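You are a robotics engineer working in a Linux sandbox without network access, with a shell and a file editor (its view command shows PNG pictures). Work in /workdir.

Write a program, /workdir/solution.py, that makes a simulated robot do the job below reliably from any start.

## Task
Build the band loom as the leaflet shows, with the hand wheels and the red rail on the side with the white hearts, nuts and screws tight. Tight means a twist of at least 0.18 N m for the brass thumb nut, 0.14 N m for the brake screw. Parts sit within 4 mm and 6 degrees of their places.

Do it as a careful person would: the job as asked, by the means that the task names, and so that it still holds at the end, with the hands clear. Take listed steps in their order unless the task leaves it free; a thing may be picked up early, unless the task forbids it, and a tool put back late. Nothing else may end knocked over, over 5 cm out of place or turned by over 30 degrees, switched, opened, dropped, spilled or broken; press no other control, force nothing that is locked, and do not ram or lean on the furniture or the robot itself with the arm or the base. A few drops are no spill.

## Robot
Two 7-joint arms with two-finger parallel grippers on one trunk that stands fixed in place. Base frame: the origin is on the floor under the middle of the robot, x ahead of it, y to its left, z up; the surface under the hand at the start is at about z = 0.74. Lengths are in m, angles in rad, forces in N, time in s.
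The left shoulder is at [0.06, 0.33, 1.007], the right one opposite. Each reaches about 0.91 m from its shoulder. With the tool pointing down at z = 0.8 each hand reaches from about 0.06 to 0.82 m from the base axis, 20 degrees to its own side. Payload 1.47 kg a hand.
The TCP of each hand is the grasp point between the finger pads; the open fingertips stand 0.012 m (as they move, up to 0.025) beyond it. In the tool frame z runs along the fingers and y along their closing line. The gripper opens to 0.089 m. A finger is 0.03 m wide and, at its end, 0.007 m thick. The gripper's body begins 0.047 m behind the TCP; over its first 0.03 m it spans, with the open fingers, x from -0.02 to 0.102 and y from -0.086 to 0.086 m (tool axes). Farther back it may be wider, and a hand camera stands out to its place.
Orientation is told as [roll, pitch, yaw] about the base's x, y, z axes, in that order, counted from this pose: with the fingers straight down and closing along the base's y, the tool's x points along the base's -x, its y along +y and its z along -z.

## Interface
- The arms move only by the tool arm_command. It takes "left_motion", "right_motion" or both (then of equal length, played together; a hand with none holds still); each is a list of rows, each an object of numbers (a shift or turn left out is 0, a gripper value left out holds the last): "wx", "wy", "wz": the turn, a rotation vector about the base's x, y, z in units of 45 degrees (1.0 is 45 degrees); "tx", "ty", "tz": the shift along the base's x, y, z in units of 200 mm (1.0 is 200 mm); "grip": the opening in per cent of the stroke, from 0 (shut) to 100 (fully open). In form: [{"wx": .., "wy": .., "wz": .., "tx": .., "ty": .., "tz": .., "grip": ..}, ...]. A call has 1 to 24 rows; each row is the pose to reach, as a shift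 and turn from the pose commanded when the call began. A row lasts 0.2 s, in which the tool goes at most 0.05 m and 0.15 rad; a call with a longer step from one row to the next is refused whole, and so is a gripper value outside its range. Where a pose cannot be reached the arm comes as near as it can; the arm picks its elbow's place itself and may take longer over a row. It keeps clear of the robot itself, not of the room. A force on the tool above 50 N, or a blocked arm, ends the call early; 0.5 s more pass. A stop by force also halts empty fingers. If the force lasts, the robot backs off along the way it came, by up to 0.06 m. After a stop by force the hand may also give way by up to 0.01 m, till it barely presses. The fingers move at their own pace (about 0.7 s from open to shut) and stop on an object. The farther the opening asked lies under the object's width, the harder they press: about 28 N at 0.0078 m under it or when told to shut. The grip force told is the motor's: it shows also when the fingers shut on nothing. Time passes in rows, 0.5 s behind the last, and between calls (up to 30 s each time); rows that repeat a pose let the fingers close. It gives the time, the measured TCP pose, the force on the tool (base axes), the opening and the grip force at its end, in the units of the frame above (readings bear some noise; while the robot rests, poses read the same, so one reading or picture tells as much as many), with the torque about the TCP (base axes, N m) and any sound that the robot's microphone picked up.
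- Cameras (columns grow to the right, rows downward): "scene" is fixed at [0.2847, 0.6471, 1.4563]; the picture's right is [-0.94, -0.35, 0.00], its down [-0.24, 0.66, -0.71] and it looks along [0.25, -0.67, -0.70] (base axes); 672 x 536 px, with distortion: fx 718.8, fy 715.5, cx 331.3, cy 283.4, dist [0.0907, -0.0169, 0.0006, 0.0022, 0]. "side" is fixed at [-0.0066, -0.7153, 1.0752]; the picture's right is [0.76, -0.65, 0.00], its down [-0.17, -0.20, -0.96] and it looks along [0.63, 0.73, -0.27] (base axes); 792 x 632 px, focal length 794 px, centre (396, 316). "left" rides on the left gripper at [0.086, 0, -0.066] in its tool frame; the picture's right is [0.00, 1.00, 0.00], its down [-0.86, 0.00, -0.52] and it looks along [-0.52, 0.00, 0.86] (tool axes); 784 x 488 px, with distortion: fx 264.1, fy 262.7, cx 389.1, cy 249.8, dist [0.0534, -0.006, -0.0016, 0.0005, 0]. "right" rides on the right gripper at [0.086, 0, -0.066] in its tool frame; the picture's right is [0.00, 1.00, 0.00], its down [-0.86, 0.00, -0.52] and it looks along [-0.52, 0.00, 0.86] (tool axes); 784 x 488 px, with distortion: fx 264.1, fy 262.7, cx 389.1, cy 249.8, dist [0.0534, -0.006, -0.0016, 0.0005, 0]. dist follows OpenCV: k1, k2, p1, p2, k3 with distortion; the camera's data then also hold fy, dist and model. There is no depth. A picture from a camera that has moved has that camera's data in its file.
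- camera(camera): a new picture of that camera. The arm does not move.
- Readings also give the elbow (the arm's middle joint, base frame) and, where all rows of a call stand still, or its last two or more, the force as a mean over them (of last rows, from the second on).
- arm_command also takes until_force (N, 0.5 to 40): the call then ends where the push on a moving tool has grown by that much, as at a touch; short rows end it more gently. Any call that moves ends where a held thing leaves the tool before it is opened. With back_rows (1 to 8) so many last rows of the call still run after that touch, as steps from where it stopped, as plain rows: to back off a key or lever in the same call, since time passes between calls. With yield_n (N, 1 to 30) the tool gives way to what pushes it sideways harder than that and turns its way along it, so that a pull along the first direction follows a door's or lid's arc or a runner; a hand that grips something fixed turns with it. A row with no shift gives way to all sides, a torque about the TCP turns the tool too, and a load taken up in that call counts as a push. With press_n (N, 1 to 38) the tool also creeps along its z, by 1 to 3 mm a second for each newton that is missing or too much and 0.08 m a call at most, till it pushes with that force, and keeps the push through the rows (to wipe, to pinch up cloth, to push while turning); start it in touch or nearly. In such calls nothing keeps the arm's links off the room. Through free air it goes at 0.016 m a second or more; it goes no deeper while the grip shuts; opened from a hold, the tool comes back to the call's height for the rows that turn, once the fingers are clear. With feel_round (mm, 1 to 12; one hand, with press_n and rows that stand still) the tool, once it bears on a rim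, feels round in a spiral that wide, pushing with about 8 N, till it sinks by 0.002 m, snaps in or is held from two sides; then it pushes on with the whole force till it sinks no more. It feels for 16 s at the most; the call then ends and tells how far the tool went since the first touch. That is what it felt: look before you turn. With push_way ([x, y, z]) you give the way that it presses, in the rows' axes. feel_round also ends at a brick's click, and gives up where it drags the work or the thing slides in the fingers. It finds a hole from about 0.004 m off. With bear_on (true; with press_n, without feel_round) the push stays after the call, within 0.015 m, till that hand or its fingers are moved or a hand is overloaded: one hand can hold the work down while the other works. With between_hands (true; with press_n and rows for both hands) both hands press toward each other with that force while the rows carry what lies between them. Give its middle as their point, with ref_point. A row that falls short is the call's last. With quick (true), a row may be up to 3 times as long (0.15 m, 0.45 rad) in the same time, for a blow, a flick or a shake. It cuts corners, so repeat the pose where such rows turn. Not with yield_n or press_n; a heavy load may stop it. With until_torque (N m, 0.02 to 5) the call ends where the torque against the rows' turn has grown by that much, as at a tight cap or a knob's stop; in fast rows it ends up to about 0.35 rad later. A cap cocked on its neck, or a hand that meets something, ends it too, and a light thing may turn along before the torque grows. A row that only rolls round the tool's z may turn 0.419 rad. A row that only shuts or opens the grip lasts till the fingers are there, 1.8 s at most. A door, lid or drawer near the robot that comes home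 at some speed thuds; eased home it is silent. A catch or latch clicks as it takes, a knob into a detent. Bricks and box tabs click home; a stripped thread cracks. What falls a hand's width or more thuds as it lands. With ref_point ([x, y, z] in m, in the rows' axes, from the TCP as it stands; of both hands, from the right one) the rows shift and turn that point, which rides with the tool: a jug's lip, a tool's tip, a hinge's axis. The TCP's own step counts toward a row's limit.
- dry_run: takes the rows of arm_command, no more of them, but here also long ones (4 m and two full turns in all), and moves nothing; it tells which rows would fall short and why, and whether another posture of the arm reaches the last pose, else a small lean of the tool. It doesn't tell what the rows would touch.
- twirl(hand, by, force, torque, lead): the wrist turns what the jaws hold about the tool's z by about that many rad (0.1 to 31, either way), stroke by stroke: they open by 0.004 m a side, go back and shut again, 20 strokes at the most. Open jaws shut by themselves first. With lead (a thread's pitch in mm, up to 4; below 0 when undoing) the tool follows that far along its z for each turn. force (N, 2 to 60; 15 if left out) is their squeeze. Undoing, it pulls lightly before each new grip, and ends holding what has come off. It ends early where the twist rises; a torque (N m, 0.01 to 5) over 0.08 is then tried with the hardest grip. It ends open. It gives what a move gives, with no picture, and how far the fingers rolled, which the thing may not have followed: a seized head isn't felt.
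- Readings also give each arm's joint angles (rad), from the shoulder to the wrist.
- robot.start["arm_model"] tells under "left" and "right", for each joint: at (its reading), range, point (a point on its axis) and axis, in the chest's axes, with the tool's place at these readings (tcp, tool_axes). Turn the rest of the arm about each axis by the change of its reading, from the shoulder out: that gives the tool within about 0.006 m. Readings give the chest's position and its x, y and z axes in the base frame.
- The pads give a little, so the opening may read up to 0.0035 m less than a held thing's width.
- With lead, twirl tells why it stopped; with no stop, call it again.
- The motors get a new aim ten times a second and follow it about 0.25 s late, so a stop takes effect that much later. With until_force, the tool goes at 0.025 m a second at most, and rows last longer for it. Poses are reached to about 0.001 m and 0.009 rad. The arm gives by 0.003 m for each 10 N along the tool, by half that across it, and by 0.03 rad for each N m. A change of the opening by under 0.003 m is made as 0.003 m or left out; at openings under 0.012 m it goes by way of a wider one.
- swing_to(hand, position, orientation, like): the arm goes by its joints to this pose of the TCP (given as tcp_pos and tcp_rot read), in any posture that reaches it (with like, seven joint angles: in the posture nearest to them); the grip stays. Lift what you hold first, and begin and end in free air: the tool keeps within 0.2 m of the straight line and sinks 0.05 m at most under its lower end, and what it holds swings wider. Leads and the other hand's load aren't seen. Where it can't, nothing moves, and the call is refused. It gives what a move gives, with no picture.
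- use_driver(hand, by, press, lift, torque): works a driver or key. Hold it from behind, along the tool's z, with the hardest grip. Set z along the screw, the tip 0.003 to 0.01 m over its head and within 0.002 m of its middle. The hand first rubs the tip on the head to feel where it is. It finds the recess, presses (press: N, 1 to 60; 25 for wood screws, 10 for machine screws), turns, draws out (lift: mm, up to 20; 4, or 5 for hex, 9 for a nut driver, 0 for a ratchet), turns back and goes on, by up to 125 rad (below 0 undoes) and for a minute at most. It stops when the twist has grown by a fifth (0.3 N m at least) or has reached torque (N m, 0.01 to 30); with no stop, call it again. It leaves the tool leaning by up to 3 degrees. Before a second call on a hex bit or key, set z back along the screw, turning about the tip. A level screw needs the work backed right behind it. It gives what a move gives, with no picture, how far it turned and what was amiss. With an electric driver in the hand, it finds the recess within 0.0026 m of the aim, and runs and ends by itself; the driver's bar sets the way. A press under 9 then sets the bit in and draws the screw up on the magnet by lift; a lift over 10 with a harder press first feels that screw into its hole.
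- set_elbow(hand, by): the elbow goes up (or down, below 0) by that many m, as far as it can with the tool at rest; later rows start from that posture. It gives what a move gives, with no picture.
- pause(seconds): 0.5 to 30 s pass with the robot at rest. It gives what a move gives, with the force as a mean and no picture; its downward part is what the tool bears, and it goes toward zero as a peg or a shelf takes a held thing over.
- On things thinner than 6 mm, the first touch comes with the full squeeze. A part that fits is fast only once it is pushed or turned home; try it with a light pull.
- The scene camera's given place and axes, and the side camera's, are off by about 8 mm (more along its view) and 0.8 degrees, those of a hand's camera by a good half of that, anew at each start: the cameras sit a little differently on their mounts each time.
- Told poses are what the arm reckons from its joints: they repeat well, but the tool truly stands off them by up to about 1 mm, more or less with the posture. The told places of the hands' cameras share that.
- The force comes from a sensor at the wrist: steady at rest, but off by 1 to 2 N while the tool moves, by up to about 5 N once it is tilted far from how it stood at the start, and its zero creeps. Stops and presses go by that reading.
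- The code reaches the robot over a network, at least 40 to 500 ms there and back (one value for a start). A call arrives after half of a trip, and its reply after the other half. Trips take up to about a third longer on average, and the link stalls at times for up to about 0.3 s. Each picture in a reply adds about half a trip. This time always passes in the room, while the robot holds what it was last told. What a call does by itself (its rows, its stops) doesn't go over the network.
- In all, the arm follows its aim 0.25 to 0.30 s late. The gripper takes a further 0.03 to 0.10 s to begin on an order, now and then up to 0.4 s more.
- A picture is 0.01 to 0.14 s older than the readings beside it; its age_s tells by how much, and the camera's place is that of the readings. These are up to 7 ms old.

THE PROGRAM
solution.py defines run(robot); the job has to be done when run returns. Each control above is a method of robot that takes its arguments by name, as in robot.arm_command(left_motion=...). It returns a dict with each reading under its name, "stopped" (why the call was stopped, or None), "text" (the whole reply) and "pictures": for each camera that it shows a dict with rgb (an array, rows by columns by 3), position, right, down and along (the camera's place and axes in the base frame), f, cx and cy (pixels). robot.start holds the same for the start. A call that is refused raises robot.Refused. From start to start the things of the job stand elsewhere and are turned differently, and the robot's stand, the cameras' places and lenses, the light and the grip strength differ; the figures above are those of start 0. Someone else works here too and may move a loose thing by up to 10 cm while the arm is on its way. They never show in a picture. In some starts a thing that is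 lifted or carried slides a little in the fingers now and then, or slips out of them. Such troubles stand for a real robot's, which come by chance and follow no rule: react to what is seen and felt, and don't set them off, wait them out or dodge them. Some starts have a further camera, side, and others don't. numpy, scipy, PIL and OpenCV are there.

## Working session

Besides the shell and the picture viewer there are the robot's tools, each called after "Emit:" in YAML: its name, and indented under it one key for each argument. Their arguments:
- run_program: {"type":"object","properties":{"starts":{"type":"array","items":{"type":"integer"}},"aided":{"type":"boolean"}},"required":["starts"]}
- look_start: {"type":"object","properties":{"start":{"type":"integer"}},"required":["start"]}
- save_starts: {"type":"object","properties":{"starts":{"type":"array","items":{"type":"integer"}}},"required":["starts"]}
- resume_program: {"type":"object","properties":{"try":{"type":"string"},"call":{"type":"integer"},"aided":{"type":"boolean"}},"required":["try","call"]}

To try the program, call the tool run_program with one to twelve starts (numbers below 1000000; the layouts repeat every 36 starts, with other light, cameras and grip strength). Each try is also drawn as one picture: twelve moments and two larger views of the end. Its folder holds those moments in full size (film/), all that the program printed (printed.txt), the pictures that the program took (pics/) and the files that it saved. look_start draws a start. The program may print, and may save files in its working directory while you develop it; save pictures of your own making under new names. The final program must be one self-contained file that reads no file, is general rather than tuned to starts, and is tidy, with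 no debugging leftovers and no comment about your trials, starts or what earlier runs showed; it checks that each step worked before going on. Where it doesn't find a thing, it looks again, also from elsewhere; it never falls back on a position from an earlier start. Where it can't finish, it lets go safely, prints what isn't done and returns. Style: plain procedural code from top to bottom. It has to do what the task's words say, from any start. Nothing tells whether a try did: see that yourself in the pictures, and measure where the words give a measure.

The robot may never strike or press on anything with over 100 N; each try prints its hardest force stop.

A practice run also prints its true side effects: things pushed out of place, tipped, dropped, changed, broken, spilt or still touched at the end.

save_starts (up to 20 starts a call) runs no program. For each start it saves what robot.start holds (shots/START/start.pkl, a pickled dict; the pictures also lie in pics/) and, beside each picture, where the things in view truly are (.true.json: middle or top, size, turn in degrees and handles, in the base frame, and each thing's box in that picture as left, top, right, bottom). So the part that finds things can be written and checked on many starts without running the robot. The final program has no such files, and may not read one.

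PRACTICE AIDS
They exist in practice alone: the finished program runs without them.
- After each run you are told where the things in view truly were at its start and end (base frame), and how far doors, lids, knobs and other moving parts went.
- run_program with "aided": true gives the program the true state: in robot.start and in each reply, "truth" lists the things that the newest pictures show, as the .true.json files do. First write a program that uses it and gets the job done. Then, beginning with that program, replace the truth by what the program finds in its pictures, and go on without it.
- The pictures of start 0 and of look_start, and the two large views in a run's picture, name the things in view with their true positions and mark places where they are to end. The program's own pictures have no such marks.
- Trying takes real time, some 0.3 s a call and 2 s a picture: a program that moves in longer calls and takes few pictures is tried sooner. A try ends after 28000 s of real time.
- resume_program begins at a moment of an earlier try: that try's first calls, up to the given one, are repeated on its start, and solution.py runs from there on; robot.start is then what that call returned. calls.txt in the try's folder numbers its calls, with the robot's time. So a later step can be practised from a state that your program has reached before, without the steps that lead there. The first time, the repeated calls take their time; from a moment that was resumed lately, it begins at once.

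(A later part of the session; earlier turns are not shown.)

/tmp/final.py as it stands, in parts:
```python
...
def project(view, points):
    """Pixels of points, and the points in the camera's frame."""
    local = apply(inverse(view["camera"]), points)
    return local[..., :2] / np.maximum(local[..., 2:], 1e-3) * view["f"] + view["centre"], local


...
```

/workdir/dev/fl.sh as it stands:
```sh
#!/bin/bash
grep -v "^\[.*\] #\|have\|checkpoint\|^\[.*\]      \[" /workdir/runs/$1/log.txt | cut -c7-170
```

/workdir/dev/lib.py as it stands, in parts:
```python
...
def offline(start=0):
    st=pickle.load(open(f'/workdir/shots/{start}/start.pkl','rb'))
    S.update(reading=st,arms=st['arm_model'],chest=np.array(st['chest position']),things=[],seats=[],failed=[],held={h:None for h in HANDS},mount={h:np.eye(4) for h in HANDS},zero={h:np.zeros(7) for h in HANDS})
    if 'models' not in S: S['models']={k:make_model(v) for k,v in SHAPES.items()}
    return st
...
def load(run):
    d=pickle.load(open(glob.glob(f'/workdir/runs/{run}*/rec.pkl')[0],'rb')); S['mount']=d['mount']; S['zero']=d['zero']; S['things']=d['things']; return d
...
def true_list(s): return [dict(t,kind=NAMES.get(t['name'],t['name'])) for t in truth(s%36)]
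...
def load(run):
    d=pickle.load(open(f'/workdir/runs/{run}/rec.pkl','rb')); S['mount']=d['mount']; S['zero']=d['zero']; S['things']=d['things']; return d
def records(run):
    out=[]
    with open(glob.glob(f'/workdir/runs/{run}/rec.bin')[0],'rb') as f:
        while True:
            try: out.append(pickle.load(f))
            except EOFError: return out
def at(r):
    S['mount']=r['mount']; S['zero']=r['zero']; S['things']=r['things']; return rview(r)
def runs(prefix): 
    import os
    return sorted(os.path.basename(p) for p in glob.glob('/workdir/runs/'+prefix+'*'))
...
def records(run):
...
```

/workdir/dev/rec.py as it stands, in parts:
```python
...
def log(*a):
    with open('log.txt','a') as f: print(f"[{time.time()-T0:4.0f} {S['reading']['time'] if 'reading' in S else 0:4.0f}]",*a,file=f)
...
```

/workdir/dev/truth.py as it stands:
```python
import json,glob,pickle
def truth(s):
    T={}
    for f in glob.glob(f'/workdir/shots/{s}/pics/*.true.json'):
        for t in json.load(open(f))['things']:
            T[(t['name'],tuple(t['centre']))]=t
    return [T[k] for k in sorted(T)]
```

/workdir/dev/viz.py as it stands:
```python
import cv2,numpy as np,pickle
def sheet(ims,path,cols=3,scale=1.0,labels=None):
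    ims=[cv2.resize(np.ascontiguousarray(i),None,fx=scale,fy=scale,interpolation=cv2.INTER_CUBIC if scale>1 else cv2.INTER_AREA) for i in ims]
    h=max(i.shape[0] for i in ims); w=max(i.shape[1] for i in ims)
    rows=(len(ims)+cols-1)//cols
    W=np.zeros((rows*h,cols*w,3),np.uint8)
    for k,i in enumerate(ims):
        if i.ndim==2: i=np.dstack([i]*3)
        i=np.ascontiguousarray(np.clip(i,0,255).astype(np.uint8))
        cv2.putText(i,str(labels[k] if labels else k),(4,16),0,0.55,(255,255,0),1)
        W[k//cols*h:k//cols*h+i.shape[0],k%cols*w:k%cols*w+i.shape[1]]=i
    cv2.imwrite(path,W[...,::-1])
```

```bash
cd /workdir; bash dev/fl.sh 018_start126 | grep -n "" | sed -n 1,140p | cut -c1-150; cat dev/w4.py dev/w7.py
```

```text
1: 158] PLAN notched post left 1.5 final
2: 193] pick notched post 0.8 [-0.1 -0.1  0.   0.1  0.1  4.3] [541.4, 326.0, 782.0] yaw 77.6 tilt 0.0
3: 205] in hand 0.58 [ 0.5 -0.8  0.   0.3] 0.38 [ 0.6 -0.8 -0.4  2.5] 
4: 205] loom [0.91 0.88] [-0.9  0.1 -0.1]
5: 217] left 0.2 aim, at [ 0.   0.  -0.3  0.1] push [-0.2 -0.7]
6: 220] loom [0.92 0.89] [ 0.4 -0.4 -0.1]
7: 220] placed 0.81 [ 0.1 -0.4  0.   0.1  0.1  3.9]
8: 220] PLAN notched post left 1.5 final
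9: 226] pick notched post 0.74 [  0.1  -0.4  -0.    0.3   0.4 -15.8] [674.8, 350.7, 774.5] yaw 116.7 tilt 0.0
10: 241] in hand 0.58 [ 0.1 -0.4 -0.   0.3] 0.54 [ 1.2 -0.5 -2.   2.6] 
11: 241] loom [0.88 0.85] [0.1 0.2 0.6]
12: 252] left 0.4 aim, at [0.  0.  0.1 0.2] push [0.4 0.4]
13: 255] loom [0.88 0.85] [-0.  -0.  -0.6]
14: 255] placed 0.8 [-0.2 -0.4  0.   0.   0.1  5. ]
15: 255]    round cloth beam 0.36 0.6 [-0.7 -0.2  0.  -0.   0.  -0.3]
16: 255] PLAN notched post left 1.5 final
17: 261] pick notched post 0.8 [-0.3 -0.3  0.   0.3 -0.1 10.7] [608.3, 339.0, 782.0] yaw 57.5 tilt 0.0
18: 271] in hand 0.55 [-0.2 -0.9  0.   0.6] 0.38 [ 0.7 -0.8 -0.  24.8] 
19: 271] loom [0.92 0.89] [ 0.1 -0.3  0.6]
20: 282] left -0.2 aim, at [ 0.   0.  -0.  -0.6] push [-0.4 -0.5]
21: 286] loom [0.91 0.88] [0.2 0.3 0. ]
22: 286] placed 0.8 [ 0.1 -0.3 -0.   0.1  0.1  5.3]
23: 286] PLAN notched post left 1.5 final
24: 290] pick notched post 0.77 [ 0.2 -0.  -0.  -0.3  0.3 -7. ] [427.8, 411.3, 782.4] yaw 148.7 tilt 0.0
25: 302] in hand 0.58 [ 0.9 -0.4  0.   0.8] 0.41 [ 1.2 -0.4 -0.4 11.7] 
26: 302] loom [0.93 0.9 ] [-0.1 -0.5 -1.7]
27: 309] left 15.1 aim, at [0.  0.  0.3 0.1] push [-0.7 -0.1]
28: 316] left 0.5 aim, at [-0.4 -0.  -0.2 -0.1] push [-0.2 -0.1]
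29: 319] loom [0.85 0.82] [-0.   0.2  0.3]
30: 319] placed 0.74 [-0.3  0.1 -0.   0.1  0.1 -0.2]
31: 319] PLAN grooved post left 1.6 final
32: 325] pick grooved post 0.93 [ 0.1  0.   0.  -0.1 -0.1  0.4] [531.7, 397.5, 782.4] yaw -12.7 tilt 0.0
33: 338] in hand 0.73 [ 0.9 -1.  -0.  -0.7] 0.53 [ 0.7 -1.1  0.1 -6.1] 
34: 338] loom [0.88 0.85] [0.  0.4 1.3]
35: 367] left 0.4 aim, at [ 0.   0.  -0.1  0.3] push [-0.1  0. ]
36: 370] loom [0.88 0.85] [-0.   0.  -0.4]
37: 370] placed 0.93 [-0.2 -0.2 -0.   0.   0.1  5.1]
38: 370] PLAN grooved post left 5.0 stop
39: 379] pick grooved post 0.74 [-0.2  0.5 -0.   0.   0.1 -0. ] [669.1, 412.5, 756.3] yaw -8.5 tilt 90.0
40: 395] in hand 0.61 [-2.5 -0.1 -0.1  0. ] 0.56 [-0.5 -0.3 -1.4 11.5] 
41: 404] placed 0.86 [-0.8  0.1  0.  -0.4  0.3 -3.3]
42: 404] PLAN grooved post left 1.6 final
43: 409] pick grooved post 0.84 [-0.1 -0.1  0.   0.8 -0.4 14.9] [364.7, 240.3, 782.0] yaw -134.3 tilt 180.0
44: 421] in hand 0.62 [-0.3 -1.   0.1 -0.1] 0.42 [-0.4 -1.  -0.  -9.9] 
45: 421] loom [0.88 0.85] [0.2 0.1 0.5]
46: 433] left 83.7 aim, at [ 0.   0.  -0.2  0.1] push [-0.   0.2]
47: 437] left 83.4 aim, at [ 0.6 -0.   0.5  0.5] push [-0.1 -0. ]
48: 440] left 83.9 aim, at [ 0.2 -0.4  0.6 -0.6] push [-0.6 -0.1]
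49: 458] left 15.6 aim, at [-0.8 -0.2 -0.9  0.1] push [-0.2 -0.1]
50: 462] left 15.8 aim, at [-0.4 -0.4 -0.  -0.4] push [ 0.  -0.2]
51: 465] left 15.9 aim, at [-1.2 -0.6 -0.1 -0.8] push [-0.2  0.3]
52: 468] left 15.6 aim, at [-1.4 -0.4 -1.6 -0.5] push [0.1 0. ]
53: 472] left 15.8 aim, at [-0.2  0.4  0.1  0.2] push [-0.5  0.5]
54: 475] left 15.7 aim, at [-1.  -0.8 -1.2 -0.3] push [-0.3 -0. ]
55: 478] left 15.9 aim, at [-1.8  0.4 -1.6  0.6] push [0.3 0.5]
56: 482] left 15.8 aim, at [-1.  -1.2 -0.8 -1.1] push [-0.2  0.4]
57: 485] left 15.7 aim, at [-0.6  0.8  0.1  1. ] push [-0.4  0.2]
58: 488] left 16.0 aim, at [-2.4 -0.2 -1.5 -0.5] push [2.4 0.3]
59: 492] left 16.0 aim, at [ 0.8 -0.4  0.5  0. ] push [-2.8  1.2]
60: 495] left 15.8 aim, at [-0.8  0.8 -0.7  0.8] push [ 0.  -0.2]
61: 498] left 15.6 aim, at [-0.6 -0.2 -0.3 -0.1] push [-0.1  0.1]
62: 502] left 15.7 aim, at [-0.8  1.6 -0.8  0.9] push [-0.2 -3.4]
63: 505] left 15.7 aim, at [-0.8 -1.6 -0.5 -1.1] push [0.1 0.2]
64: 508] left 16.0 aim, at [-1.2 -1.6 -1.9 -1.4] push [0.7 2.7]
65: 512] left 15.7 aim, at [-0.8 -0.2 -0.6 -0.2] push [-0.2 -0.3]
66: 515] left 15.6 aim, at [-2.2 -0.  -2.4  0. ] push [ 1.1 -0.6]
67: 518] left 15.6 aim, at [ 0.6 -1.  -0.  -0.4] push [-2.5  0.4]
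68: 522] left 15.4 aim, at [-1.4  0.4 -1.4 -0.1] push [-0.1 -0. ]
69: 525] left 15.5 aim, at [-1.2 -1.2 -0.9 -1.4] push [-0.3 -0.2]
70: 529] left 15.7 aim, at [-2.4 -0.6 -2.2  0. ] push [ 0.8 -0.2]
71: 532] left 15.4 aim, at [-1.2  0.6 -0.6 -0.1] push [ 0.1 -0.3]
72: 535] left 17.3 aim, at [-1.4  1.2 -1.5  0.3] push [ 0.1 -2.9]
73: 539] left 15.5 aim, at [-2.4 -0.8 -2.2  0.6] push [ 1.  -0.1]
74: 542] left 15.7 aim, at [-2.8 -0.6 -2.4 -0.7] push [0.7 0.3]
75: 546] left 15.5 aim, at [-1.2 -1.  -1.4 -1.5] push [-0.4 -0.1]
76: 549] left 15.4 aim, at [-3.2 -0.4 -2.7  0.3] push [ 2.4 -0.4]
77: 552] left 15.6 aim, at [-0.2 -1.4 -0.7 -1. ] push [-2.5  1.1]
78: 556] left 15.6 aim, at [-1.8 -1.  -1.8 -1.4] push [0.1 0.1]
79: 559] left 15.4 aim, at [-1.4 -0.8 -1.  -1. ] push [-0.3  0.3]
80: 563] left 15.4 aim, at [-2.4 -1.  -2.2 -0.4] push [-0.   0.6]
81: 566] left 15.5 aim, at [-0.6  0.4 -0.5  0.5] push [-0.3 -0.1]
82: 571] in hand 0.67 [ 0.3  0.8  0.1 -0.3] 0.63 [-0.4  0.8  1.1 -8.4] 
83: 571] loom [0.85 0.81] [-1.2 -0.1 -3.8]
84: 583] left 83.7 aim, at [ 0.   0.   0.3 -0.1] push [-0.1  0.3]
85: 601] left 15.5 aim, at [-0.4 -0.  -0.2  0.3] push [-0.1  0.3]
86: 605] left 15.6 aim, at [-0.8 -0.2 -1.2 -0.5] push [ 0.3 -0. ]
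87: 608] left 15.7 aim, at [-0.  -0.4  0.2 -0.1] push [0.2 0.2]
88: 612] left 15.6 aim, at [-1.   0.4 -1.5  0.7] push [-0.7 -0.7]
89: 615] left 15.7 aim, at [-0.4 -0.6 -0.2 -0.5] push [0.2 0.8]
90: 618] left 15.3 aim, at [-0.8  0.4 -0.9  0.9] push [ 0.2 -0.2]
91: 622] left 15.7 aim, at [0.8 0.4 0.3 1. ] push [-0.9 -0.3]
92: 625] left 16.2 aim, at [ 1.  -0.2  0.4 -0.5] push [-2.4  0.4]
93: 628] left 15.1 aim, at [-1.  -0.  -0.2  0.4] push [0. 0.]
94: 631] left 15.5 aim, at [-1.8 -0.2 -1.5 -0. ] push [0.7 0.5]
95: 635] left 16.2 aim, at [-0.8 -1.2 -1.5 -0.7] push [-0.7  1.1]
96: 638] left 15.5 aim, at [-2.4  0.  -1.7 -0.3] push [0.6 0.1]
97: 641] left 15.5 aim, at [-0.4  1.4 -0.4  1.1] push [-0.1 -1. ]
98: 645] left 15.4 aim, at [-0.6 -1.2 -0.4 -0.9] push [0.3 0.5]
99: 648] left 17.5 aim, at [-2.4  0.4 -2.1  0.8] push [ 2.7 -0.4]
100: 652] left 15.6 aim, at [-0.8 -0.  -1.1 -0.4] push [-0.4 -0.3]
101: 655] left 15.4 aim, at [-1.   1.6 -0.2  1.2] push [ 0.2 -0.8]
102: 658] left 15.3 aim, at [-1.2 -1.6 -0.9 -0.9] push [-0.3  1. ]
103: 662] left 15.4 aim, at [-0.8  0.2 -0.1  0.7] push [-0.3  0.3]
104: 665] left 15.5 aim, at [-1.2  1.6 -1.2  0.8] push [-0.2 -0.8]
105: 668] left 15.4 aim, at [-0.4  2.2 -0.1  1.8] push [ 0.2 -3. ]
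106: 671] left 15.2 aim, at [-1.4 -1.6 -0.7 -0.2] push [-0.1  1.5]
107: 674] left 15.8 aim, at [ 0.8  0.4 -0.1 -0.3] push [-4.1  0. ]
108: 678] left 15.8 aim, at [-1.8 -1.4 -0.8 -0.6] push [0. 2.]
109: 681] left 15.5 aim, at [-1.4  1.4 -1.9  0.9] push [-0.9 -2.7]
110: 684] left 15.3 aim, at [-2.4  0.  -2.3  0.9] push [-0.  -0.3]
111: 688] left 15.3 aim, at [-2.2 -0.  -2.5  0.8] push [-0.1  0.4]
112: 692] left 15.4 aim, at [-2.4 -0.2 -2.1  0.3] push [ 0.5 -0. ]
113: 695] left 15.1 aim, at [-1.   0.2 -0.4  0.5] push [-0.1 -0.1]
114: 698] left 15.1 aim, at [-2.4 -0.6 -2.  -0.6] push [ 0.2 -0. ]
115: 702] left 15.2 aim, at [-3.2  0.2 -2.5  1. ] push [ 2. -1.]
116: 705] left 15.2 aim, at [-1.2 -1.8 -1.4 -1.2] push [0.4 3. ]
117: 708] left 15.4 aim, at [-1.2  0.2 -1.4 -0.2] push [-0.6 -0.1]
118: 712] TROUBLE the grooved post did not go in
119: 727] loom [0.71 0.69] [-1.7  1.1 -3. ]
120: 727]    round notched post 0.75 1.78 [ 0.2 -0.3  0.  -0.3 -0.2 -1.1]
121: 727]    round notched post 0.78 1.47 [ 0.1 -0.4 -0.  -0.3 -0.1 -3.9]
122: 727]    round notched post 0.72 1.42 [ 0.2 -0.3  0.   0.5 -0.1 10.3]
123: 727]    round notched post 0.81 1.18 [-0.  -0.1 -0.   0.2 -0.1  4.1]
124: 727]    round grooved post 0.8 2.39 [ 0.1 -0.3  0.   0.  -0.1  6. ]
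125: 727] in hand 0.72 [0.1 0.4 0.1 0.1] 0.51 [-0.8  0.4  0.6 -8.5] 
126: 734] in hand 0.65 [-0.1 -0.9  0.1 -0.4] 0.47 [ -1.1  -1.    1.6 -12.2] 
127: 743] placed 0.83 [ 1.3 -0.3 -0.   0.5  0.4 -0.4]
128: 743] PLAN grooved post right 1.6 final
129: 755] pick grooved post 0.84 [-0.4 -0.2 -0.   0.5  0.3 -0.8] [366.5, 239.9, 782.0] yaw 89.9 tilt 0.1
130: 768] in hand 0.82 [ 0.1  0.1 -0.1 -1. ] 0.64 [-0.1  0.1 -0.1 -8.9] 
131: 768] loom [0.84 0.81] [ 0.5 -0.3  1.5]
132: 794] left 16.1 aim, at [ 0.   0.  -0.1  0.2] push [-0.  -0.1]
133: 798] left 16.0 aim, at [ 0.6 -0.2  0.7 -0.3] push [-0.3  0.1]
134: 801] left 16.0 aim, at [-0.6 -0.2 -0.7 -0. ] push [0.  0.1]
135: 804] left 15.9 aim, at [0.6 0.6 0.7 0.5] push [-0.4  0.1]
136: 808] left 15.9 aim, at [-0.2 -0.6 -0.1 -0.5] push [-0.1  0. ]
137: 812] left 15.8 aim, at [-0.6  0.8 -0.6  0.6] push [-0.2  0.4]
138: 815] left 15.7 aim, at [-1.2 -0.6 -1.  -0.9] push [0. 0.]
139: 818] left 16.0 aim, at [ 1.4  0.   0.8 -0.6] push [-0.8 -0.1]
140: 822] left 16.1 aim, at [-1.4  0.2 -1.4  0.4] push [ 0.2 -0.2]
"""crops round a point: w4.py run x y z half pics..."""
import sys; sys.path.insert(0,'/workdir/dev')
from lib import *
offline()
R=records(sys.argv[1]); c=np.array(list(map(float,sys.argv[2:5])))/1000; h=int(sys.argv[5]); ims=[]
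for i in map(int,sys.argv[6:]):
    v=at(R[i]); uv=np.clip(project(v,c)[0].astype(int),0,[783,487])
    ims.append(cv2.copyMakeBorder(v['rgb'],h,h,h,h,0)[uv[1]:uv[1]+2*h,uv[0]:uv[0]+2*h])
sheet(ims,'pics/a.png',cols=4,scale=150/h,labels=sys.argv[6:])
import sys; sys.path.insert(0,'/workdir/dev')
from lib import *
offline()
run=sys.argv[1]; R=records(run); ims=[]
for i in map(int,sys.argv[2:]):
    r=R[i]; v=at(r)
    th=[dict(kind=r['held']['kind'],pose=v['tool']@r['held']['in_hand'])] if r['held'] else []
    im=overlay(v,th,sc=3); g=r['gap']/2; e=tip_reach(r['gap'])
    for s in(-1,1):
        P=[[0.015,s*g,e-0.02],[0.015,s*g,e],[0.015,s*(g+.007),e]]
        uv=((project(v,apply(v['tool'],P))[0]+0.5)*3).astype(np.int32); cv2.polylines(im,[uv],False,(0,255,255),1)
    ims.append(im[3*200:3*420,3*310:3*470])
cv2.imwrite('pics/a.png',np.hstack(ims)[...,::-1])
```

```bash
cd /workdir; ls pics | head -50; ls start0 start0/pics; python3 -c "
import json;d=json.load(open('shots/0/pics/000_scene.true.json'));print(json.dumps(d)[:3000])"
```

```text
a.png
b.png
leaf_scene.png
leaf_side.png
m0.png
m1.png
m2.png
m3.png
m4.png
m5.png
start0:
pics

start0/pics:
000_left.json
000_left.png
000_right.json
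000_right.png
000_scene.json
000_scene.png
000_side.json
000_side.png
{"time_s": 0.0, "things": [{"name": "notched post", "centre": [0.694, 0.022, 0.774], "size": [0.032, 0.018, 0.068], "yaw": 49.0, "tilt": 0, "foot_top_z": [0.74, 0.808], "box": [199, 243, 230, 293]}, {"name": "notched post", "centre": [0.54, 0.27, 0.782], "size": [0.032, 0.018, 0.068], "yaw": -97.0, "tilt": 0, "foot_top_z": [0.748, 0.816], "box": [216, 410, 251, 472]}, {"name": "notched post", "centre": [0.654, 0.354, 0.782], "size": [0.032, 0.018, 0.068], "yaw": 150.0, "tilt": 0, "foot_top_z": [0.748, 0.816], "box": [77, 441, 121, 505]}, {"name": "notched post", "centre": [0.657, 0.195, 0.782], "size": [0.032, 0.018, 0.068], "yaw": 167.0, "tilt": 0, "foot_top_z": [0.748, 0.816], "box": [155, 334, 193, 390]}, {"name": "grooved post", "centre": [0.524, 0.328, 0.782], "size": [0.032, 0.036, 0.068], "yaw": -136.0, "tilt": 0, "foot_top_z": [0.748, 0.816], "box": [199, 455, 245, 529]}, {"name": "wooden washer", "centre": [0.428, 0.187, 0.752], "size": [0.024, 0.023, 0.008], "yaw": 14.0, "tilt": 0, "foot_top_z": [0.748, 0.756], "box": [344, 418, 365, 438]}, {"name": "grooved post", "centre": [0.722, 0.253, 0.774], "size": [0.032, 0.036, 0.068], "yaw": -70.0, "tilt": 0, "foot_top_z": [0.74, 0.808], "box": [76, 359, 125, 416]}, {"name": "wooden washer", "centre": [0.487, 0.274, 0.752], "size": [0.024, 0.023, 0.008], "yaw": 171.0, "tilt": 0, "foot_top_z": [0.748, 0.756], "box": [267, 463, 289, 486]}, {"name": "warp beam", "centre": [0.512, -0.245, 0.77], "size": [0.039, 0.039, 0.173], "yaw": -90.0, "tilt": 90, "foot_top_z": [0.75, 0.79], "box": [382, 178, 452, 215]}, {"name": "cloth beam", "centre": [0.512, -0.315, 0.77], "size": [0.039, 0.039, 0.173], "yaw": -90.0, "tilt": 90, "foot_top_z": [0.75, 0.79], "box":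 [399, 156, 460, 189]}, {"name": "brake rail", "centre": [0.365, -0.02, 0.757], "size": [0.256, 0.018, 0.018], "yaw": -90.0, "tilt": 0, "foot_top_z": [0.748, 0.766], "box": [418, 252, 481, 394]}, {"name": "plain rail", "centre": [0.631, 0.026, 0.757], "size": [0.256, 0.018, 0.018], "yaw": -94.0, "tilt": 0, "foot_top_z": [0.748, 0.766], "box": [200, 230, 300, 358]}, {"name": "rigid heddle", "centre": [0.56, -0.405, 0.796], "size": [0.012, 0.096, 0.09], "yaw": -90.0, "tilt": 0, "foot_top_z": [0.751, 0.841], "box": [411, 98, 427, 141]}, {"name": "brass thumb nut", "centre": [0.317, -0.005, 0.755], "size": [0.027, 0.025, 0.014], "yaw": -24.0, "tilt": 0, "foot_top_z": [0.748, 0.762], "box": [474, 326, 496, 346]}, {"name": "brass thumb nut", "centre": [0.348, 0.255, 0.755], "size": [0.027, 0.025, 0.014], "yaw": 123.0, "tilt": 0, "foot_top_z": [0.748, 0.762], "box": [392, 485, 417, 513]}, {"name": "brake screw", "centre": [0.389, -0.33, 0.761], "size": [0.026, 0.026, 0.032], "yaw": -70.0, "tilt": 90, "foot_top_z": [0.748, 0.774], "box": [473, 176, 490, 193]}]}
```

```bash
cd /workdir; bash dev/fl.sh 018_start126 | sed -n 141,200p | cut -c1-150; grep -n "picture" runs/018_start126/log.txt | sed -n 36,52p
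```

```text
 825] left 15.9 aim, at [0.2 1.  0.1 1.1] push [-0.1 -0.7]
 828] left 15.6 aim, at [ 1.6  0.2  0.9 -0.3] push [-3.8  0.1]
 831] left 17.8 aim, at [-0.  -1.2  1.1 -0.9] push [-1.2 -0.1]
 835] left 15.8 aim, at [-1.8 -0.4 -1.4 -0.9] push [ 2.7 -0.6]
 838] left 16.0 aim, at [-0.2 -1.2 -0.8 -0.9] push [0.2 0.8]
 842] left 15.9 aim, at [ 0.  -1.4  0.4 -1. ] push [0.  2.3]
 845] left 15.8 aim, at [ 0.2  0.4  0.3 -0. ] push [-0.2 -0.3]
 848] left 15.8 aim, at [-0.2  1.4  0.1  0.8] push [-0.4 -1.1]
 852] left 15.9 aim, at [0.2 1.8 0.1 1.8] push [-1.  -2.7]
 855] left 15.6 aim, at [-0.8  1.2 -0.7  1.6] push [-0.2 -0.6]
 859] left 15.9 aim, at [-0.6 -0.2  0.2 -0. ] push [0.  0.5]
 862] left 15.8 aim, at [-0.8  0.  -0.6  0.1] push [0.  1.1]
 865] left 15.8 aim, at [1.  0.8 0.1 0.1] push [-0.7  0.5]
 868] left 15.7 aim, at [1.  0.8 0.1 0.5] push [-3.3 -0.1]
 872] left 15.8 aim, at [-1.   1.   0.6  1.3] push [-0.7 -0.4]
 875] left 15.7 aim, at [-1.4 -0.2 -1.5  0.3] push [0.2 0.1]
 879] left 16.0 aim, at [-1.   1.  -0.5  1. ] push [-0.2 -0.3]
 882] left 15.6 aim, at [-2.2 -0.  -1.5 -0.1] push [0.6 0.4]
 886] left 15.7 aim, at [-1.6  1.2 -1.7  1.5] push [ 3.  -1.3]
 889] left 15.6 aim, at [-0.4 -0.8 -0.9  0.2] push [-1.4  2. ]
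 893] left 15.8 aim, at [-1.   1.2 -0.2  1. ] push [-0.3 -0.1]
 896] left 15.7 aim, at [-1.2  1.  -1.2  1.8] push [-0.2 -0.2]
 900] left 15.6 aim, at [-2.   0.6 -1.8 -0.2] push [ 0.2 -0.3]
 907] left -0.3 aim, at [-1.2  1.  -0.9  0.9] push [0.1 0.1]
 910] loom [0.78 0.8 ] [-0.9 -0.7  4.8]
 910] placed 0.81 [ 0.1 -0.  -0.   0.1  0.1  1.4]
 910] PLAN warp beam right 1.5 final
 914] pick warp beam 0.8 [ 0.4 -0.2 -0.  -0.   0.2 -2. ] [470.8, -195.2, 769.7] yaw -0.0 tilt 90.0
 926] in hand 0.72 [ 0.   0.4 -0.2 -2.2] 0.55 [ 0.2  0.4 -0.4 -6. ] 
 926] loom [0.8  0.77] [ 0.1 -0.3 -0.1]
 938] left -0.4 aim, at [ 0.   0.  -0.1  0.1] push [-0.3  0.2]
 941] loom [0.83 0.8 ] [-0.1 -0.  -0.7]
 941] placed 0.74 [-0.1 -0.1 -0.   0.   0.5 -2. ]
 941] PLAN cloth beam right 1.6 final
 946] pick cloth beam 0.78 [-0.2 -0.2  0.  -0.   0.1 -0.5] [470.4, -265.1, 770.0] yaw 0.0 tilt 90.0
 957] in hand 0.68 [-0.6  0.8  0.   0.9] 0.52 [-0.7  0.7  0.3  5.2] 
 957] loom [0.88 0.85] [-0.1  0.1 -1. ]
 970] left 0.4 aim, at [ 0.   0.  -0.2 -0.3] push [-0.1  0.2]
 973] loom [0.77 0.74] [ 0.1 -0.   0.3]
 973] placed 0.74 [-0.5  0.5 -0.   0.   0.1 -3.8]
 973] PLAN red rail right 1.8 final
 978] pick red rail 0.85 [ 0.  -0.1 -0.   0.6 -0.  -0.4] [315.2, 30.1, 756.8] yaw 90.0 tilt 0.0
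 988] in hand 0.78 [-0.2  0.5  0.1  1. ] 0.60 [-0.4  0.5  0.5  5.2] 
 988] loom [0.79 0.76] [ 0.1 -0.   0.9]
1004] left 0.1 aim, at [ 0.   0.  -0.2  0.3] push [ 0.  -0.1]
1008] loom [0.76 0.73] [-0.2 -0.2 -0.3]
1008] placed 0.78 [ 0.1 -0.3 -0.   0.5 -0.  -3. ]
1008] PLAN blue rail right 1.7 final
1011] pick blue rail 0.95 [-0.1 -0.1 -1.  -4.9  2.9  0. ] [623.4, -1.6, 752.7] yaw 83.5 tilt 2.3
1021] TROUBLE the blue rail slipped out of the fingers
1043] found again blue rail [642.2, 22.6, 748.9] yaw 92.7 tilt 90.0 0.73 False loose
1043] TROUBLE no way to grip the blue rail was found
1059] found again blue rail [642.1, 22.5, 749.0] yaw -87.3 tilt 90.0 0.78 True loose
1059] TROUBLE no way to grip the blue rail was found
1074] found again blue rail [642.1, 22.7, 749.2] yaw -87.3 tilt 90.0 0.75 True loose
1074] TROUBLE no way to grip the blue rail was found
1090] found again blue rail [642.0, 22.5, 749.2] yaw -87.3 tilt 90.0 0.78 True loose
1090] TROUBLE no way to grip the blue rail was found
1104] found again blue rail [648.1, 22.9, 749.0] yaw -87.3 tilt 90.0 0.75 False loose
1104] TROUBLE no way to grip the blue rail was found
174:[ 935  319] #118 picture 35 left
180:[ 940  325] #120 picture 36 left
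187:[ 961  338] #126 picture 37 left
200:[1021  370] #136 picture 38 left
206:[1031  379] #138 picture 39 left
215:[1049  395] #146 picture 40 left
221:[1064  404] #151 picture 41 left
226:[1068  409] #153 picture 42 left
233:[1087  421] #159 picture 43 left
351:[1463  571] #239 picture 44 left
464:[1862  713] #315 picture 45 left
466:[1871  718] #317 picture 46 left
469:[1886  727] #320 picture 47 left
476:[1889  727] #321 picture 48 left
479:[1900  734] #323 picture 49 left
485:[1918  743] #328 picture 50 left
492:[1927  755] #332 picture 51 right
```

View /workdir/pics/leaf_side.png

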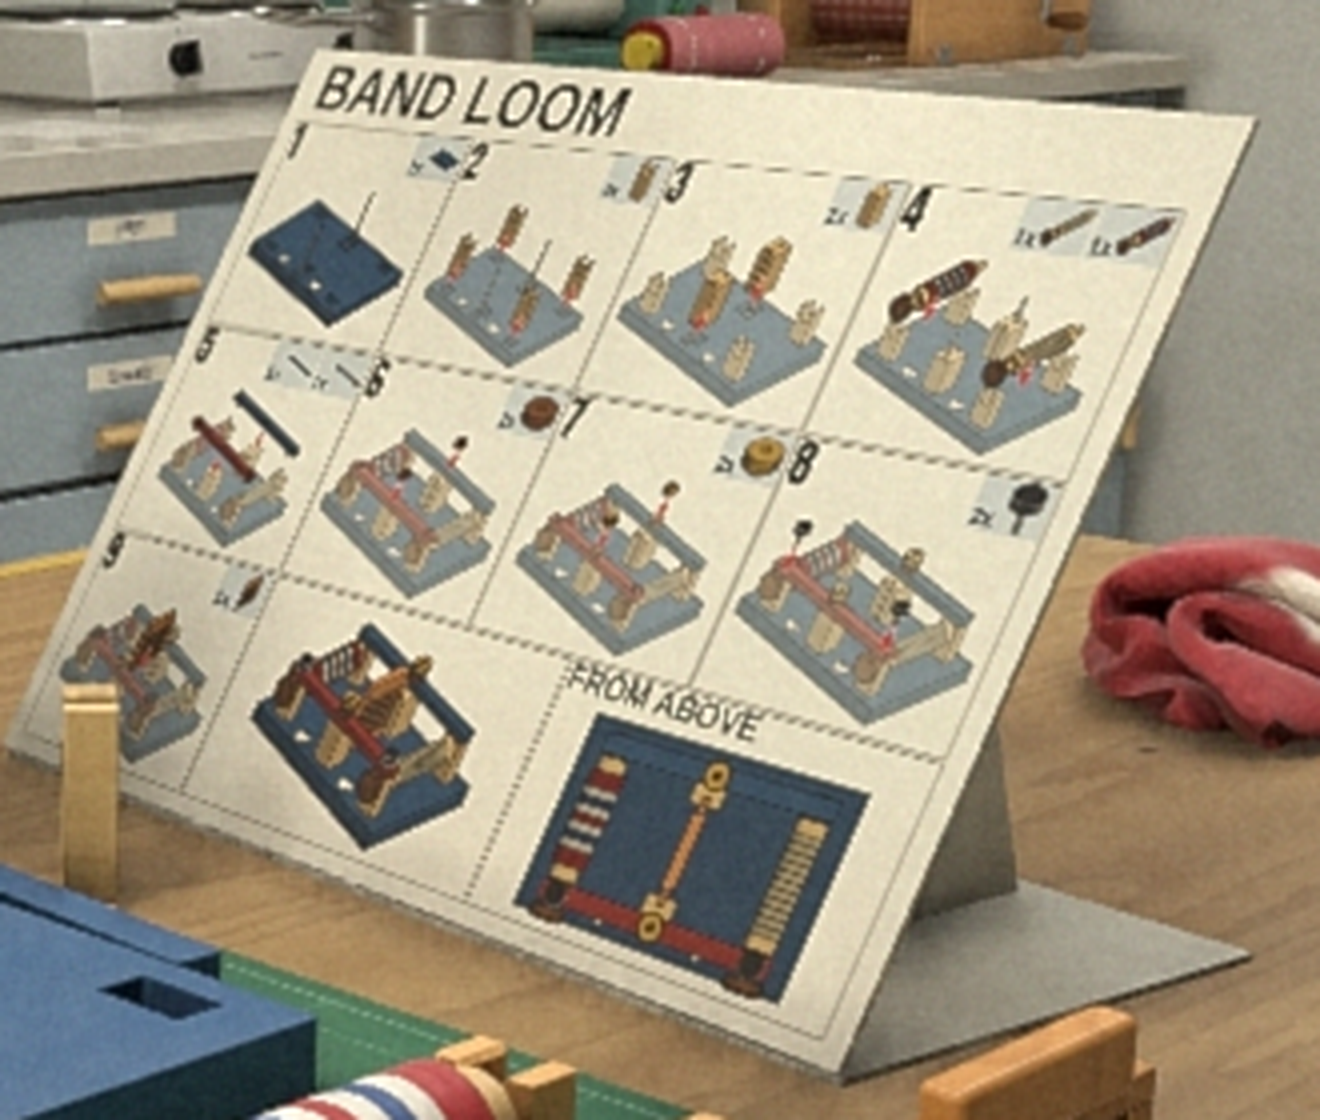

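```bash
cd /workdir; cat > dev/w8.py <<'E'
"""zoomed crops: w8.py run pic,x,y,z ... half"""
import sys; sys.path.insert(0,'/workdir/dev')
from lib import *
offline()
R=records(sys.argv[1]); h=int(sys.argv[2]); ims=[]
for a in sys.argv[3:]:
    i,*c=map(float,a.split(',')); i=int(i); c=np.array(c)/1000
    v=at(R[i]); uv=np.clip(project(v,c)[0].astype(int),0,[783,487])
    im=cv2.copyMakeBorder(v['rgb'],h,h,h,h,0)[uv[1]:uv[1]+2*h,uv[0]:uv[0]+2*h]
    ims.append(cv2.resize(im,(520,520),interpolation=cv2.INTER_CUBIC))
sheet(ims,'pics/a.png',cols=3,scale=1,labels=sys.argv[3:])
E
python3 dev/w8.py 018_start126 80 36,531.7,397.5,790 39,669,412.5,760 41,364.7,240.3,790 42,364.7,240.3,790 50,366,240,790 51,366,240,790
```

```text
(no output)
```

View /workdir/pics/a.png

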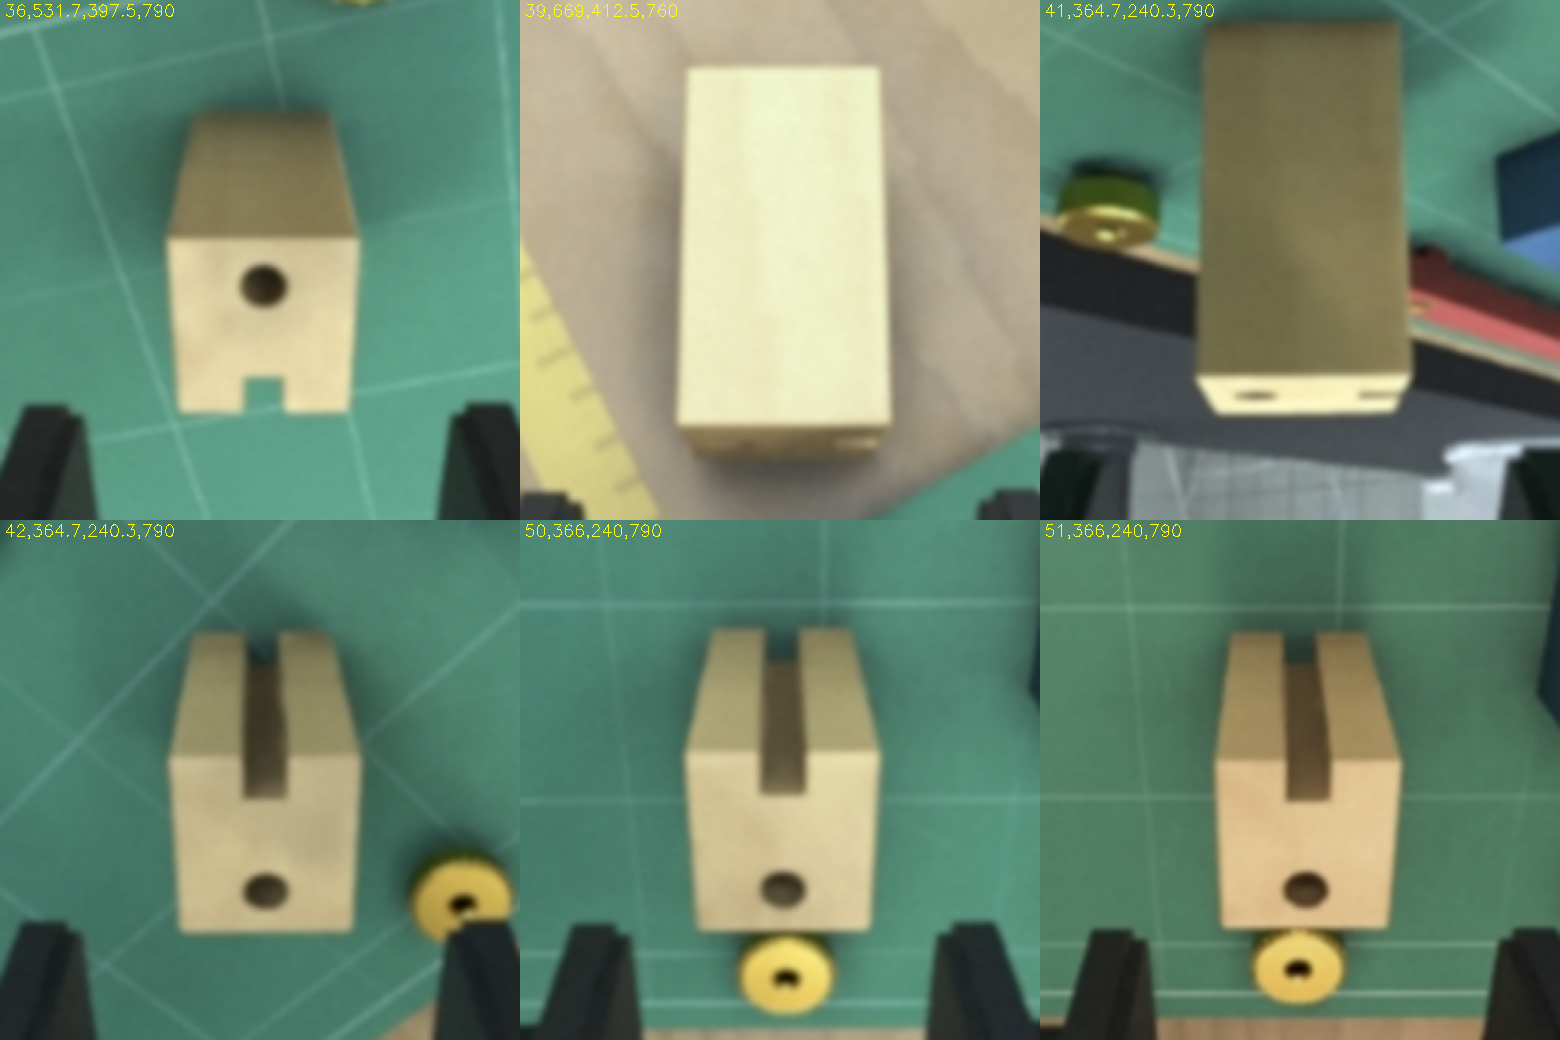

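```bash
cd /workdir; cat > dev/s1.py <<'E'
import sys,re; sys.path.insert(0,'/workdir/dev')
from lib import *
offline()
for run in runs('013')+runs('014')+runs('015')+runs('016')+runs('018')+runs('019')+runs('02'):
    try: L=open(f'runs/{run}/log.txt').read().split('\n'); R=records(run)
    except Exception as e: continue
    cur=None;out=[];pic=0
    for l in L:
        m=re.search(r'picture (\d+)',l)
        if m: pic=int(m[1])
        m=re.search(r'PLAN (\w+ \w+) (\w+) \S+ (\w+)',l)
        if m:
            cur=[] if m[1]==sys.argv[1] and m[3]=='final' else None
            if cur is not None: out.append([m[2],cur,None,None])
        m=re.search(r'\] left (\S+) aim, at \[(.*?)\]',l)
        if m and cur is not None: cur.append(round(float(m[1])))
        if cur is not None and '] pick' in l and R[pic]['truth']:
            p=np.array(eval(re.findall(r'\[[^\[]*?\] yaw',l)[0][:-4]))/1000
            ts=[t for t in R[pic]['truth'] if t['name']==sys.argv[1] and np.linalg.norm(np.array(t['centre'])-p)<0.01]
            if ts: out[-1][2]=ts[0]['tilt']
    for h,c,t,_ in out:
        print(run,h,'tilt',t,'probes',{k:sum(abs(x-k)<4 for x in c) for k in (93,84,16,0)})
E
python3 dev/s1.py "grooved post"
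```

```text
014_start72 left tilt 0 probes {93: 0, 84: 0, 16: 0, 0: 0}
014_start72 left tilt 0 probes {93: 0, 84: 0, 16: 0, 0: 0}
014_start73 left tilt 0 probes {93: 0, 84: 0, 16: 0, 0: 0}
014_start73 left tilt 0 probes {93: 0, 84: 0, 16: 0, 0: 0}
016_start72 left tilt 0 probes {93: 0, 84: 0, 16: 0, 0: 1}
016_start72 left tilt 0 probes {93: 0, 84: 0, 16: 0, 0: 1}
016_start73 left tilt 0 probes {93: 0, 84: 0, 16: 0, 0: 1}
016_start73 left tilt 0 probes {93: 0, 84: 0, 16: 0, 0: 1}
016_start75 left tilt 0 probes {93: 0, 84: 0, 16: 3, 0: 1}
016_start75 left tilt 0 probes {93: 0, 84: 0, 16: 0, 0: 1}
016_start77 left tilt 0 probes {93: 0, 84: 0, 16: 0, 0: 1}
016_start77 left tilt 0 probes {93: 0, 84: 0, 16: 0, 0: 0}
016_start77 left tilt 0 probes {93: 0, 84: 0, 16: 0, 0: 0}
018_start114 left tilt 0 probes {93: 0, 84: 0, 16: 0, 0: 1}
018_start114 right tilt 90 probes {93: 0, 84: 0, 16: 0, 0: 0}
018_start114 left tilt 180 probes {93: 0, 84: 0, 16: 35, 0: 1}
018_start117 left tilt 0 probes {93: 0, 84: 0, 16: 0, 0: 1}
018_start117 right tilt 90 probes {93: 0, 84: 0, 16: 0, 0: 1}
018_start120 left tilt 0 probes {93: 0, 84: 0, 16: 0, 0: 1}
018_start120 left tilt 0 probes {93: 0, 84: 0, 16: 0, 0: 1}
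018_start124 left tilt 0 probes {93: 0, 84: 0, 16: 0, 0: 1}
018_start124 right tilt 0 probes {93: 0, 84: 0, 16: 0, 0: 1}
018_start125 left tilt 0 probes {93: 0, 84: 0, 16: 0, 0: 1}
018_start125 left tilt 0 probes {93: 0, 84: 0, 16: 0, 0: 1}
018_start126 left tilt 0 probes {93: 0, 84: 0, 16: 0, 0: 1}
018_start126 left tilt 180 probes {93: 0, 84: 4, 16: 66, 0: 0}
018_start126 right tilt 180 probes {93: 0, 84: 0, 16: 32, 0: 1}
018_start127 left tilt 0 probes {93: 0, 84: 0, 16: 0, 0: 1}
018_start127 left tilt 0 probes {93: 0, 84: 0, 16: 0, 0: 1}
018_start129 left tilt 0 probes {93: 0, 84: 0, 16: 0, 0: 1}
018_start129 left tilt 0 probes {93: 0, 84: 0, 16: 0, 0: 1}
018_start131 left tilt 0 probes {93: 0, 84: 0, 16: 0, 0: 1}
018_start131 left tilt 0 probes {93: 0, 84: 0, 16: 3, 0: 1}
018_start138 left tilt None probes {93: 0, 84: 0, 16: 0, 0: 0}
018_start138 left tilt None probes {93: 0, 84: 0, 16: 0, 0: 0}
018_start138 left tilt None probes {93: 0, 84: 0, 16: 0, 0: 0}
018_start138 left tilt None probes {93: 0, 84: 0, 16: 0, 0: 0}
018_start138 left tilt None probes {93: 0, 84: 0, 16: 0, 0: 0}
018_start138 left tilt None probes {93: 0, 84: 0, 16: 0, 0: 0}
018_start138 left tilt None probes {93: 0, 84: 0, 16: 0, 0: 0}
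018_start138 left tilt None probes {93: 0, 84: 0, 16: 0, 0: 0}
018_start138 right tilt None probes {93: 0, 84: 0, 16: 0, 0: 0}
018_start138 left tilt None probes {93: 0, 84: 0, 16: 0, 0: 0}
```

```bash
cd /workdir; cat dev/truth.py; python3 - <<'E'
import sys; sys.path.insert(0,'/workdir/dev')
from lib import *
for s in range(36):
    T=true_list(s)
    rail=[t for t in T if t['kind']=='red rail']
    for t in T:
        if 'post' in t['kind'] and t['tilt']>3: print(s,t['kind'],t['centre'],'yaw',t['yaw'],'tilt',t['tilt'],t['size'],t['foot_top_z'],'| rail',rail and rail[0]['centre'])
E
python3 dev/w8.py 018_start126 22 39,669,412.5,772 39,664,379,772 39,674,446,772 39,680,377,772 39,658,448,772 39,648,381,772
```

```text
import json,glob,pickle
def truth(s):
    T={}
    for f in glob.glob(f'/workdir/shots/{s}/pics/*.true.json'):
        for t in json.load(open(f))['things']:
            T[(t['name'],tuple(t['centre']))]=t
    return [T[k] for k in sorted(T)]
1 notched post [0.78, 0.261, 0.749] yaw 101.0 tilt 90 [0.032, 0.018, 0.068] [0.74, 0.758] | rail [0.415, -0.02, 0.757]
2 notched post [0.607, 0.148, 0.756] yaw -149.0 tilt 90 [0.032, 0.018, 0.068] [0.74, 0.772] | rail [0.265, 0.08, 0.757]
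2 notched post [0.632, 0.36, 0.749] yaw -115.0 tilt 90 [0.032, 0.018, 0.068] [0.74, 0.758] | rail [0.265, 0.08, 0.757]
3 grooved post [0.76, 0.168, 0.756] yaw -165.0 tilt 90 [0.032, 0.036, 0.068] [0.74, 0.772] | rail [0.415, 0.03, 0.757]
3 notched post [0.764, 0.324, 0.756] yaw -6.0 tilt 90 [0.032, 0.018, 0.068] [0.74, 0.772] | rail [0.415, 0.03, 0.757]
6 grooved post [0.663, 0.468, 0.758] yaw 77.0 tilt 90 [0.032, 0.036, 0.068] [0.74, 0.776] | rail [0.315, 0.13, 0.757]
7 notched post [0.785, 0.384, 0.749] yaw -94.0 tilt 90 [0.032, 0.018, 0.068] [0.74, 0.758] | rail [0.442, 0.024, 0.757]
8 notched post [0.761, -0.022, 0.756] yaw -8.0 tilt 90 [0.032, 0.018, 0.068] [0.74, 0.772] | rail [0.415, -0.02, 0.757]
9 grooved post [0.71, 0.306, 0.758] yaw 78.0 tilt 90 [0.032, 0.036, 0.068] [0.74, 0.776] | rail [0.365, 0.03, 0.757]
9 notched post [0.719, 0.211, 0.756] yaw -7.0 tilt 90 [0.032, 0.018, 0.068] [0.74, 0.772] | rail [0.365, 0.03, 0.757]
9 notched post [0.733, 0.438, 0.749] yaw 95.0 tilt 90 [0.032, 0.018, 0.068] [0.74, 0.758] | rail [0.365, 0.03, 0.757]
12 grooved post [0.713, 0.281, 0.772] yaw 155.0 tilt 63 [0.032, 0.036, 0.068] [0.739, 0.805] | rail [0.365, 0.03, 0.757]
15 grooved post [0.765, 0.414, 0.758] yaw -95.0 tilt 90 [0.032, 0.036, 0.068] [0.74, 0.776] | rail [0.415, 0.08, 0.757]
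16 grooved post [0.815, 0.3, 0.756] yaw 105.0 tilt 90 [0.032, 0.036, 0.068] [0.74, 0.772] | rail [0.465, -0.07, 0.757]
18 grooved post [0.669, 0.412, 0.756] yaw 131.0 tilt 90 [0.032, 0.036, 0.068] [0.74, 0.772] | rail [0.315, 0.03, 0.757]
20 notched post [0.758, 0.414, 0.749] yaw 94.0 tilt 90 [0.032, 0.018, 0.068] [0.74, 0.758] | rail [0.415, 0.13, 0.757]
25 notched post [0.769, 0.233, 0.749] yaw -78.0 tilt 90 [0.032, 0.018, 0.068] [0.74, 0.758] | rail [0.415, -0.02, 0.757]
26 notched post [0.834, 0.203, 0.749] yaw -86.0 tilt 90 [0.032, 0.018, 0.068] [0.74, 0.758] | rail [0.465, 0.08, 0.757]
29 grooved post [0.765, 0.268, 0.758] yaw -81.0 tilt 90 [0.032, 0.036, 0.068] [0.74, 0.776] | rail [0.415, -0.02, 0.757]
30 notched post [0.656, 0.403, 0.749] yaw -79.0 tilt 90 [0.032, 0.018, 0.068] [0.74, 0.758] | rail [0.315, 0.08, 0.757]
30 notched post [0.686, 0.312, 0.749] yaw -76.0 tilt 90 [0.032, 0.018, 0.068] [0.74, 0.758] | rail [0.315, 0.08, 0.757]
32 notched post [0.769, 0.117, 0.749] yaw 77.0 tilt 90 [0.032, 0.018, 0.068] [0.74, 0.758] | rail [0.415, 0.03, 0.757]
33 grooved post [0.712, 0.352, 0.758] yaw -86.0 tilt 90 [0.032, 0.036, 0.068] [0.74, 0.776] | rail [0.385, 0.088, 0.757]
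```

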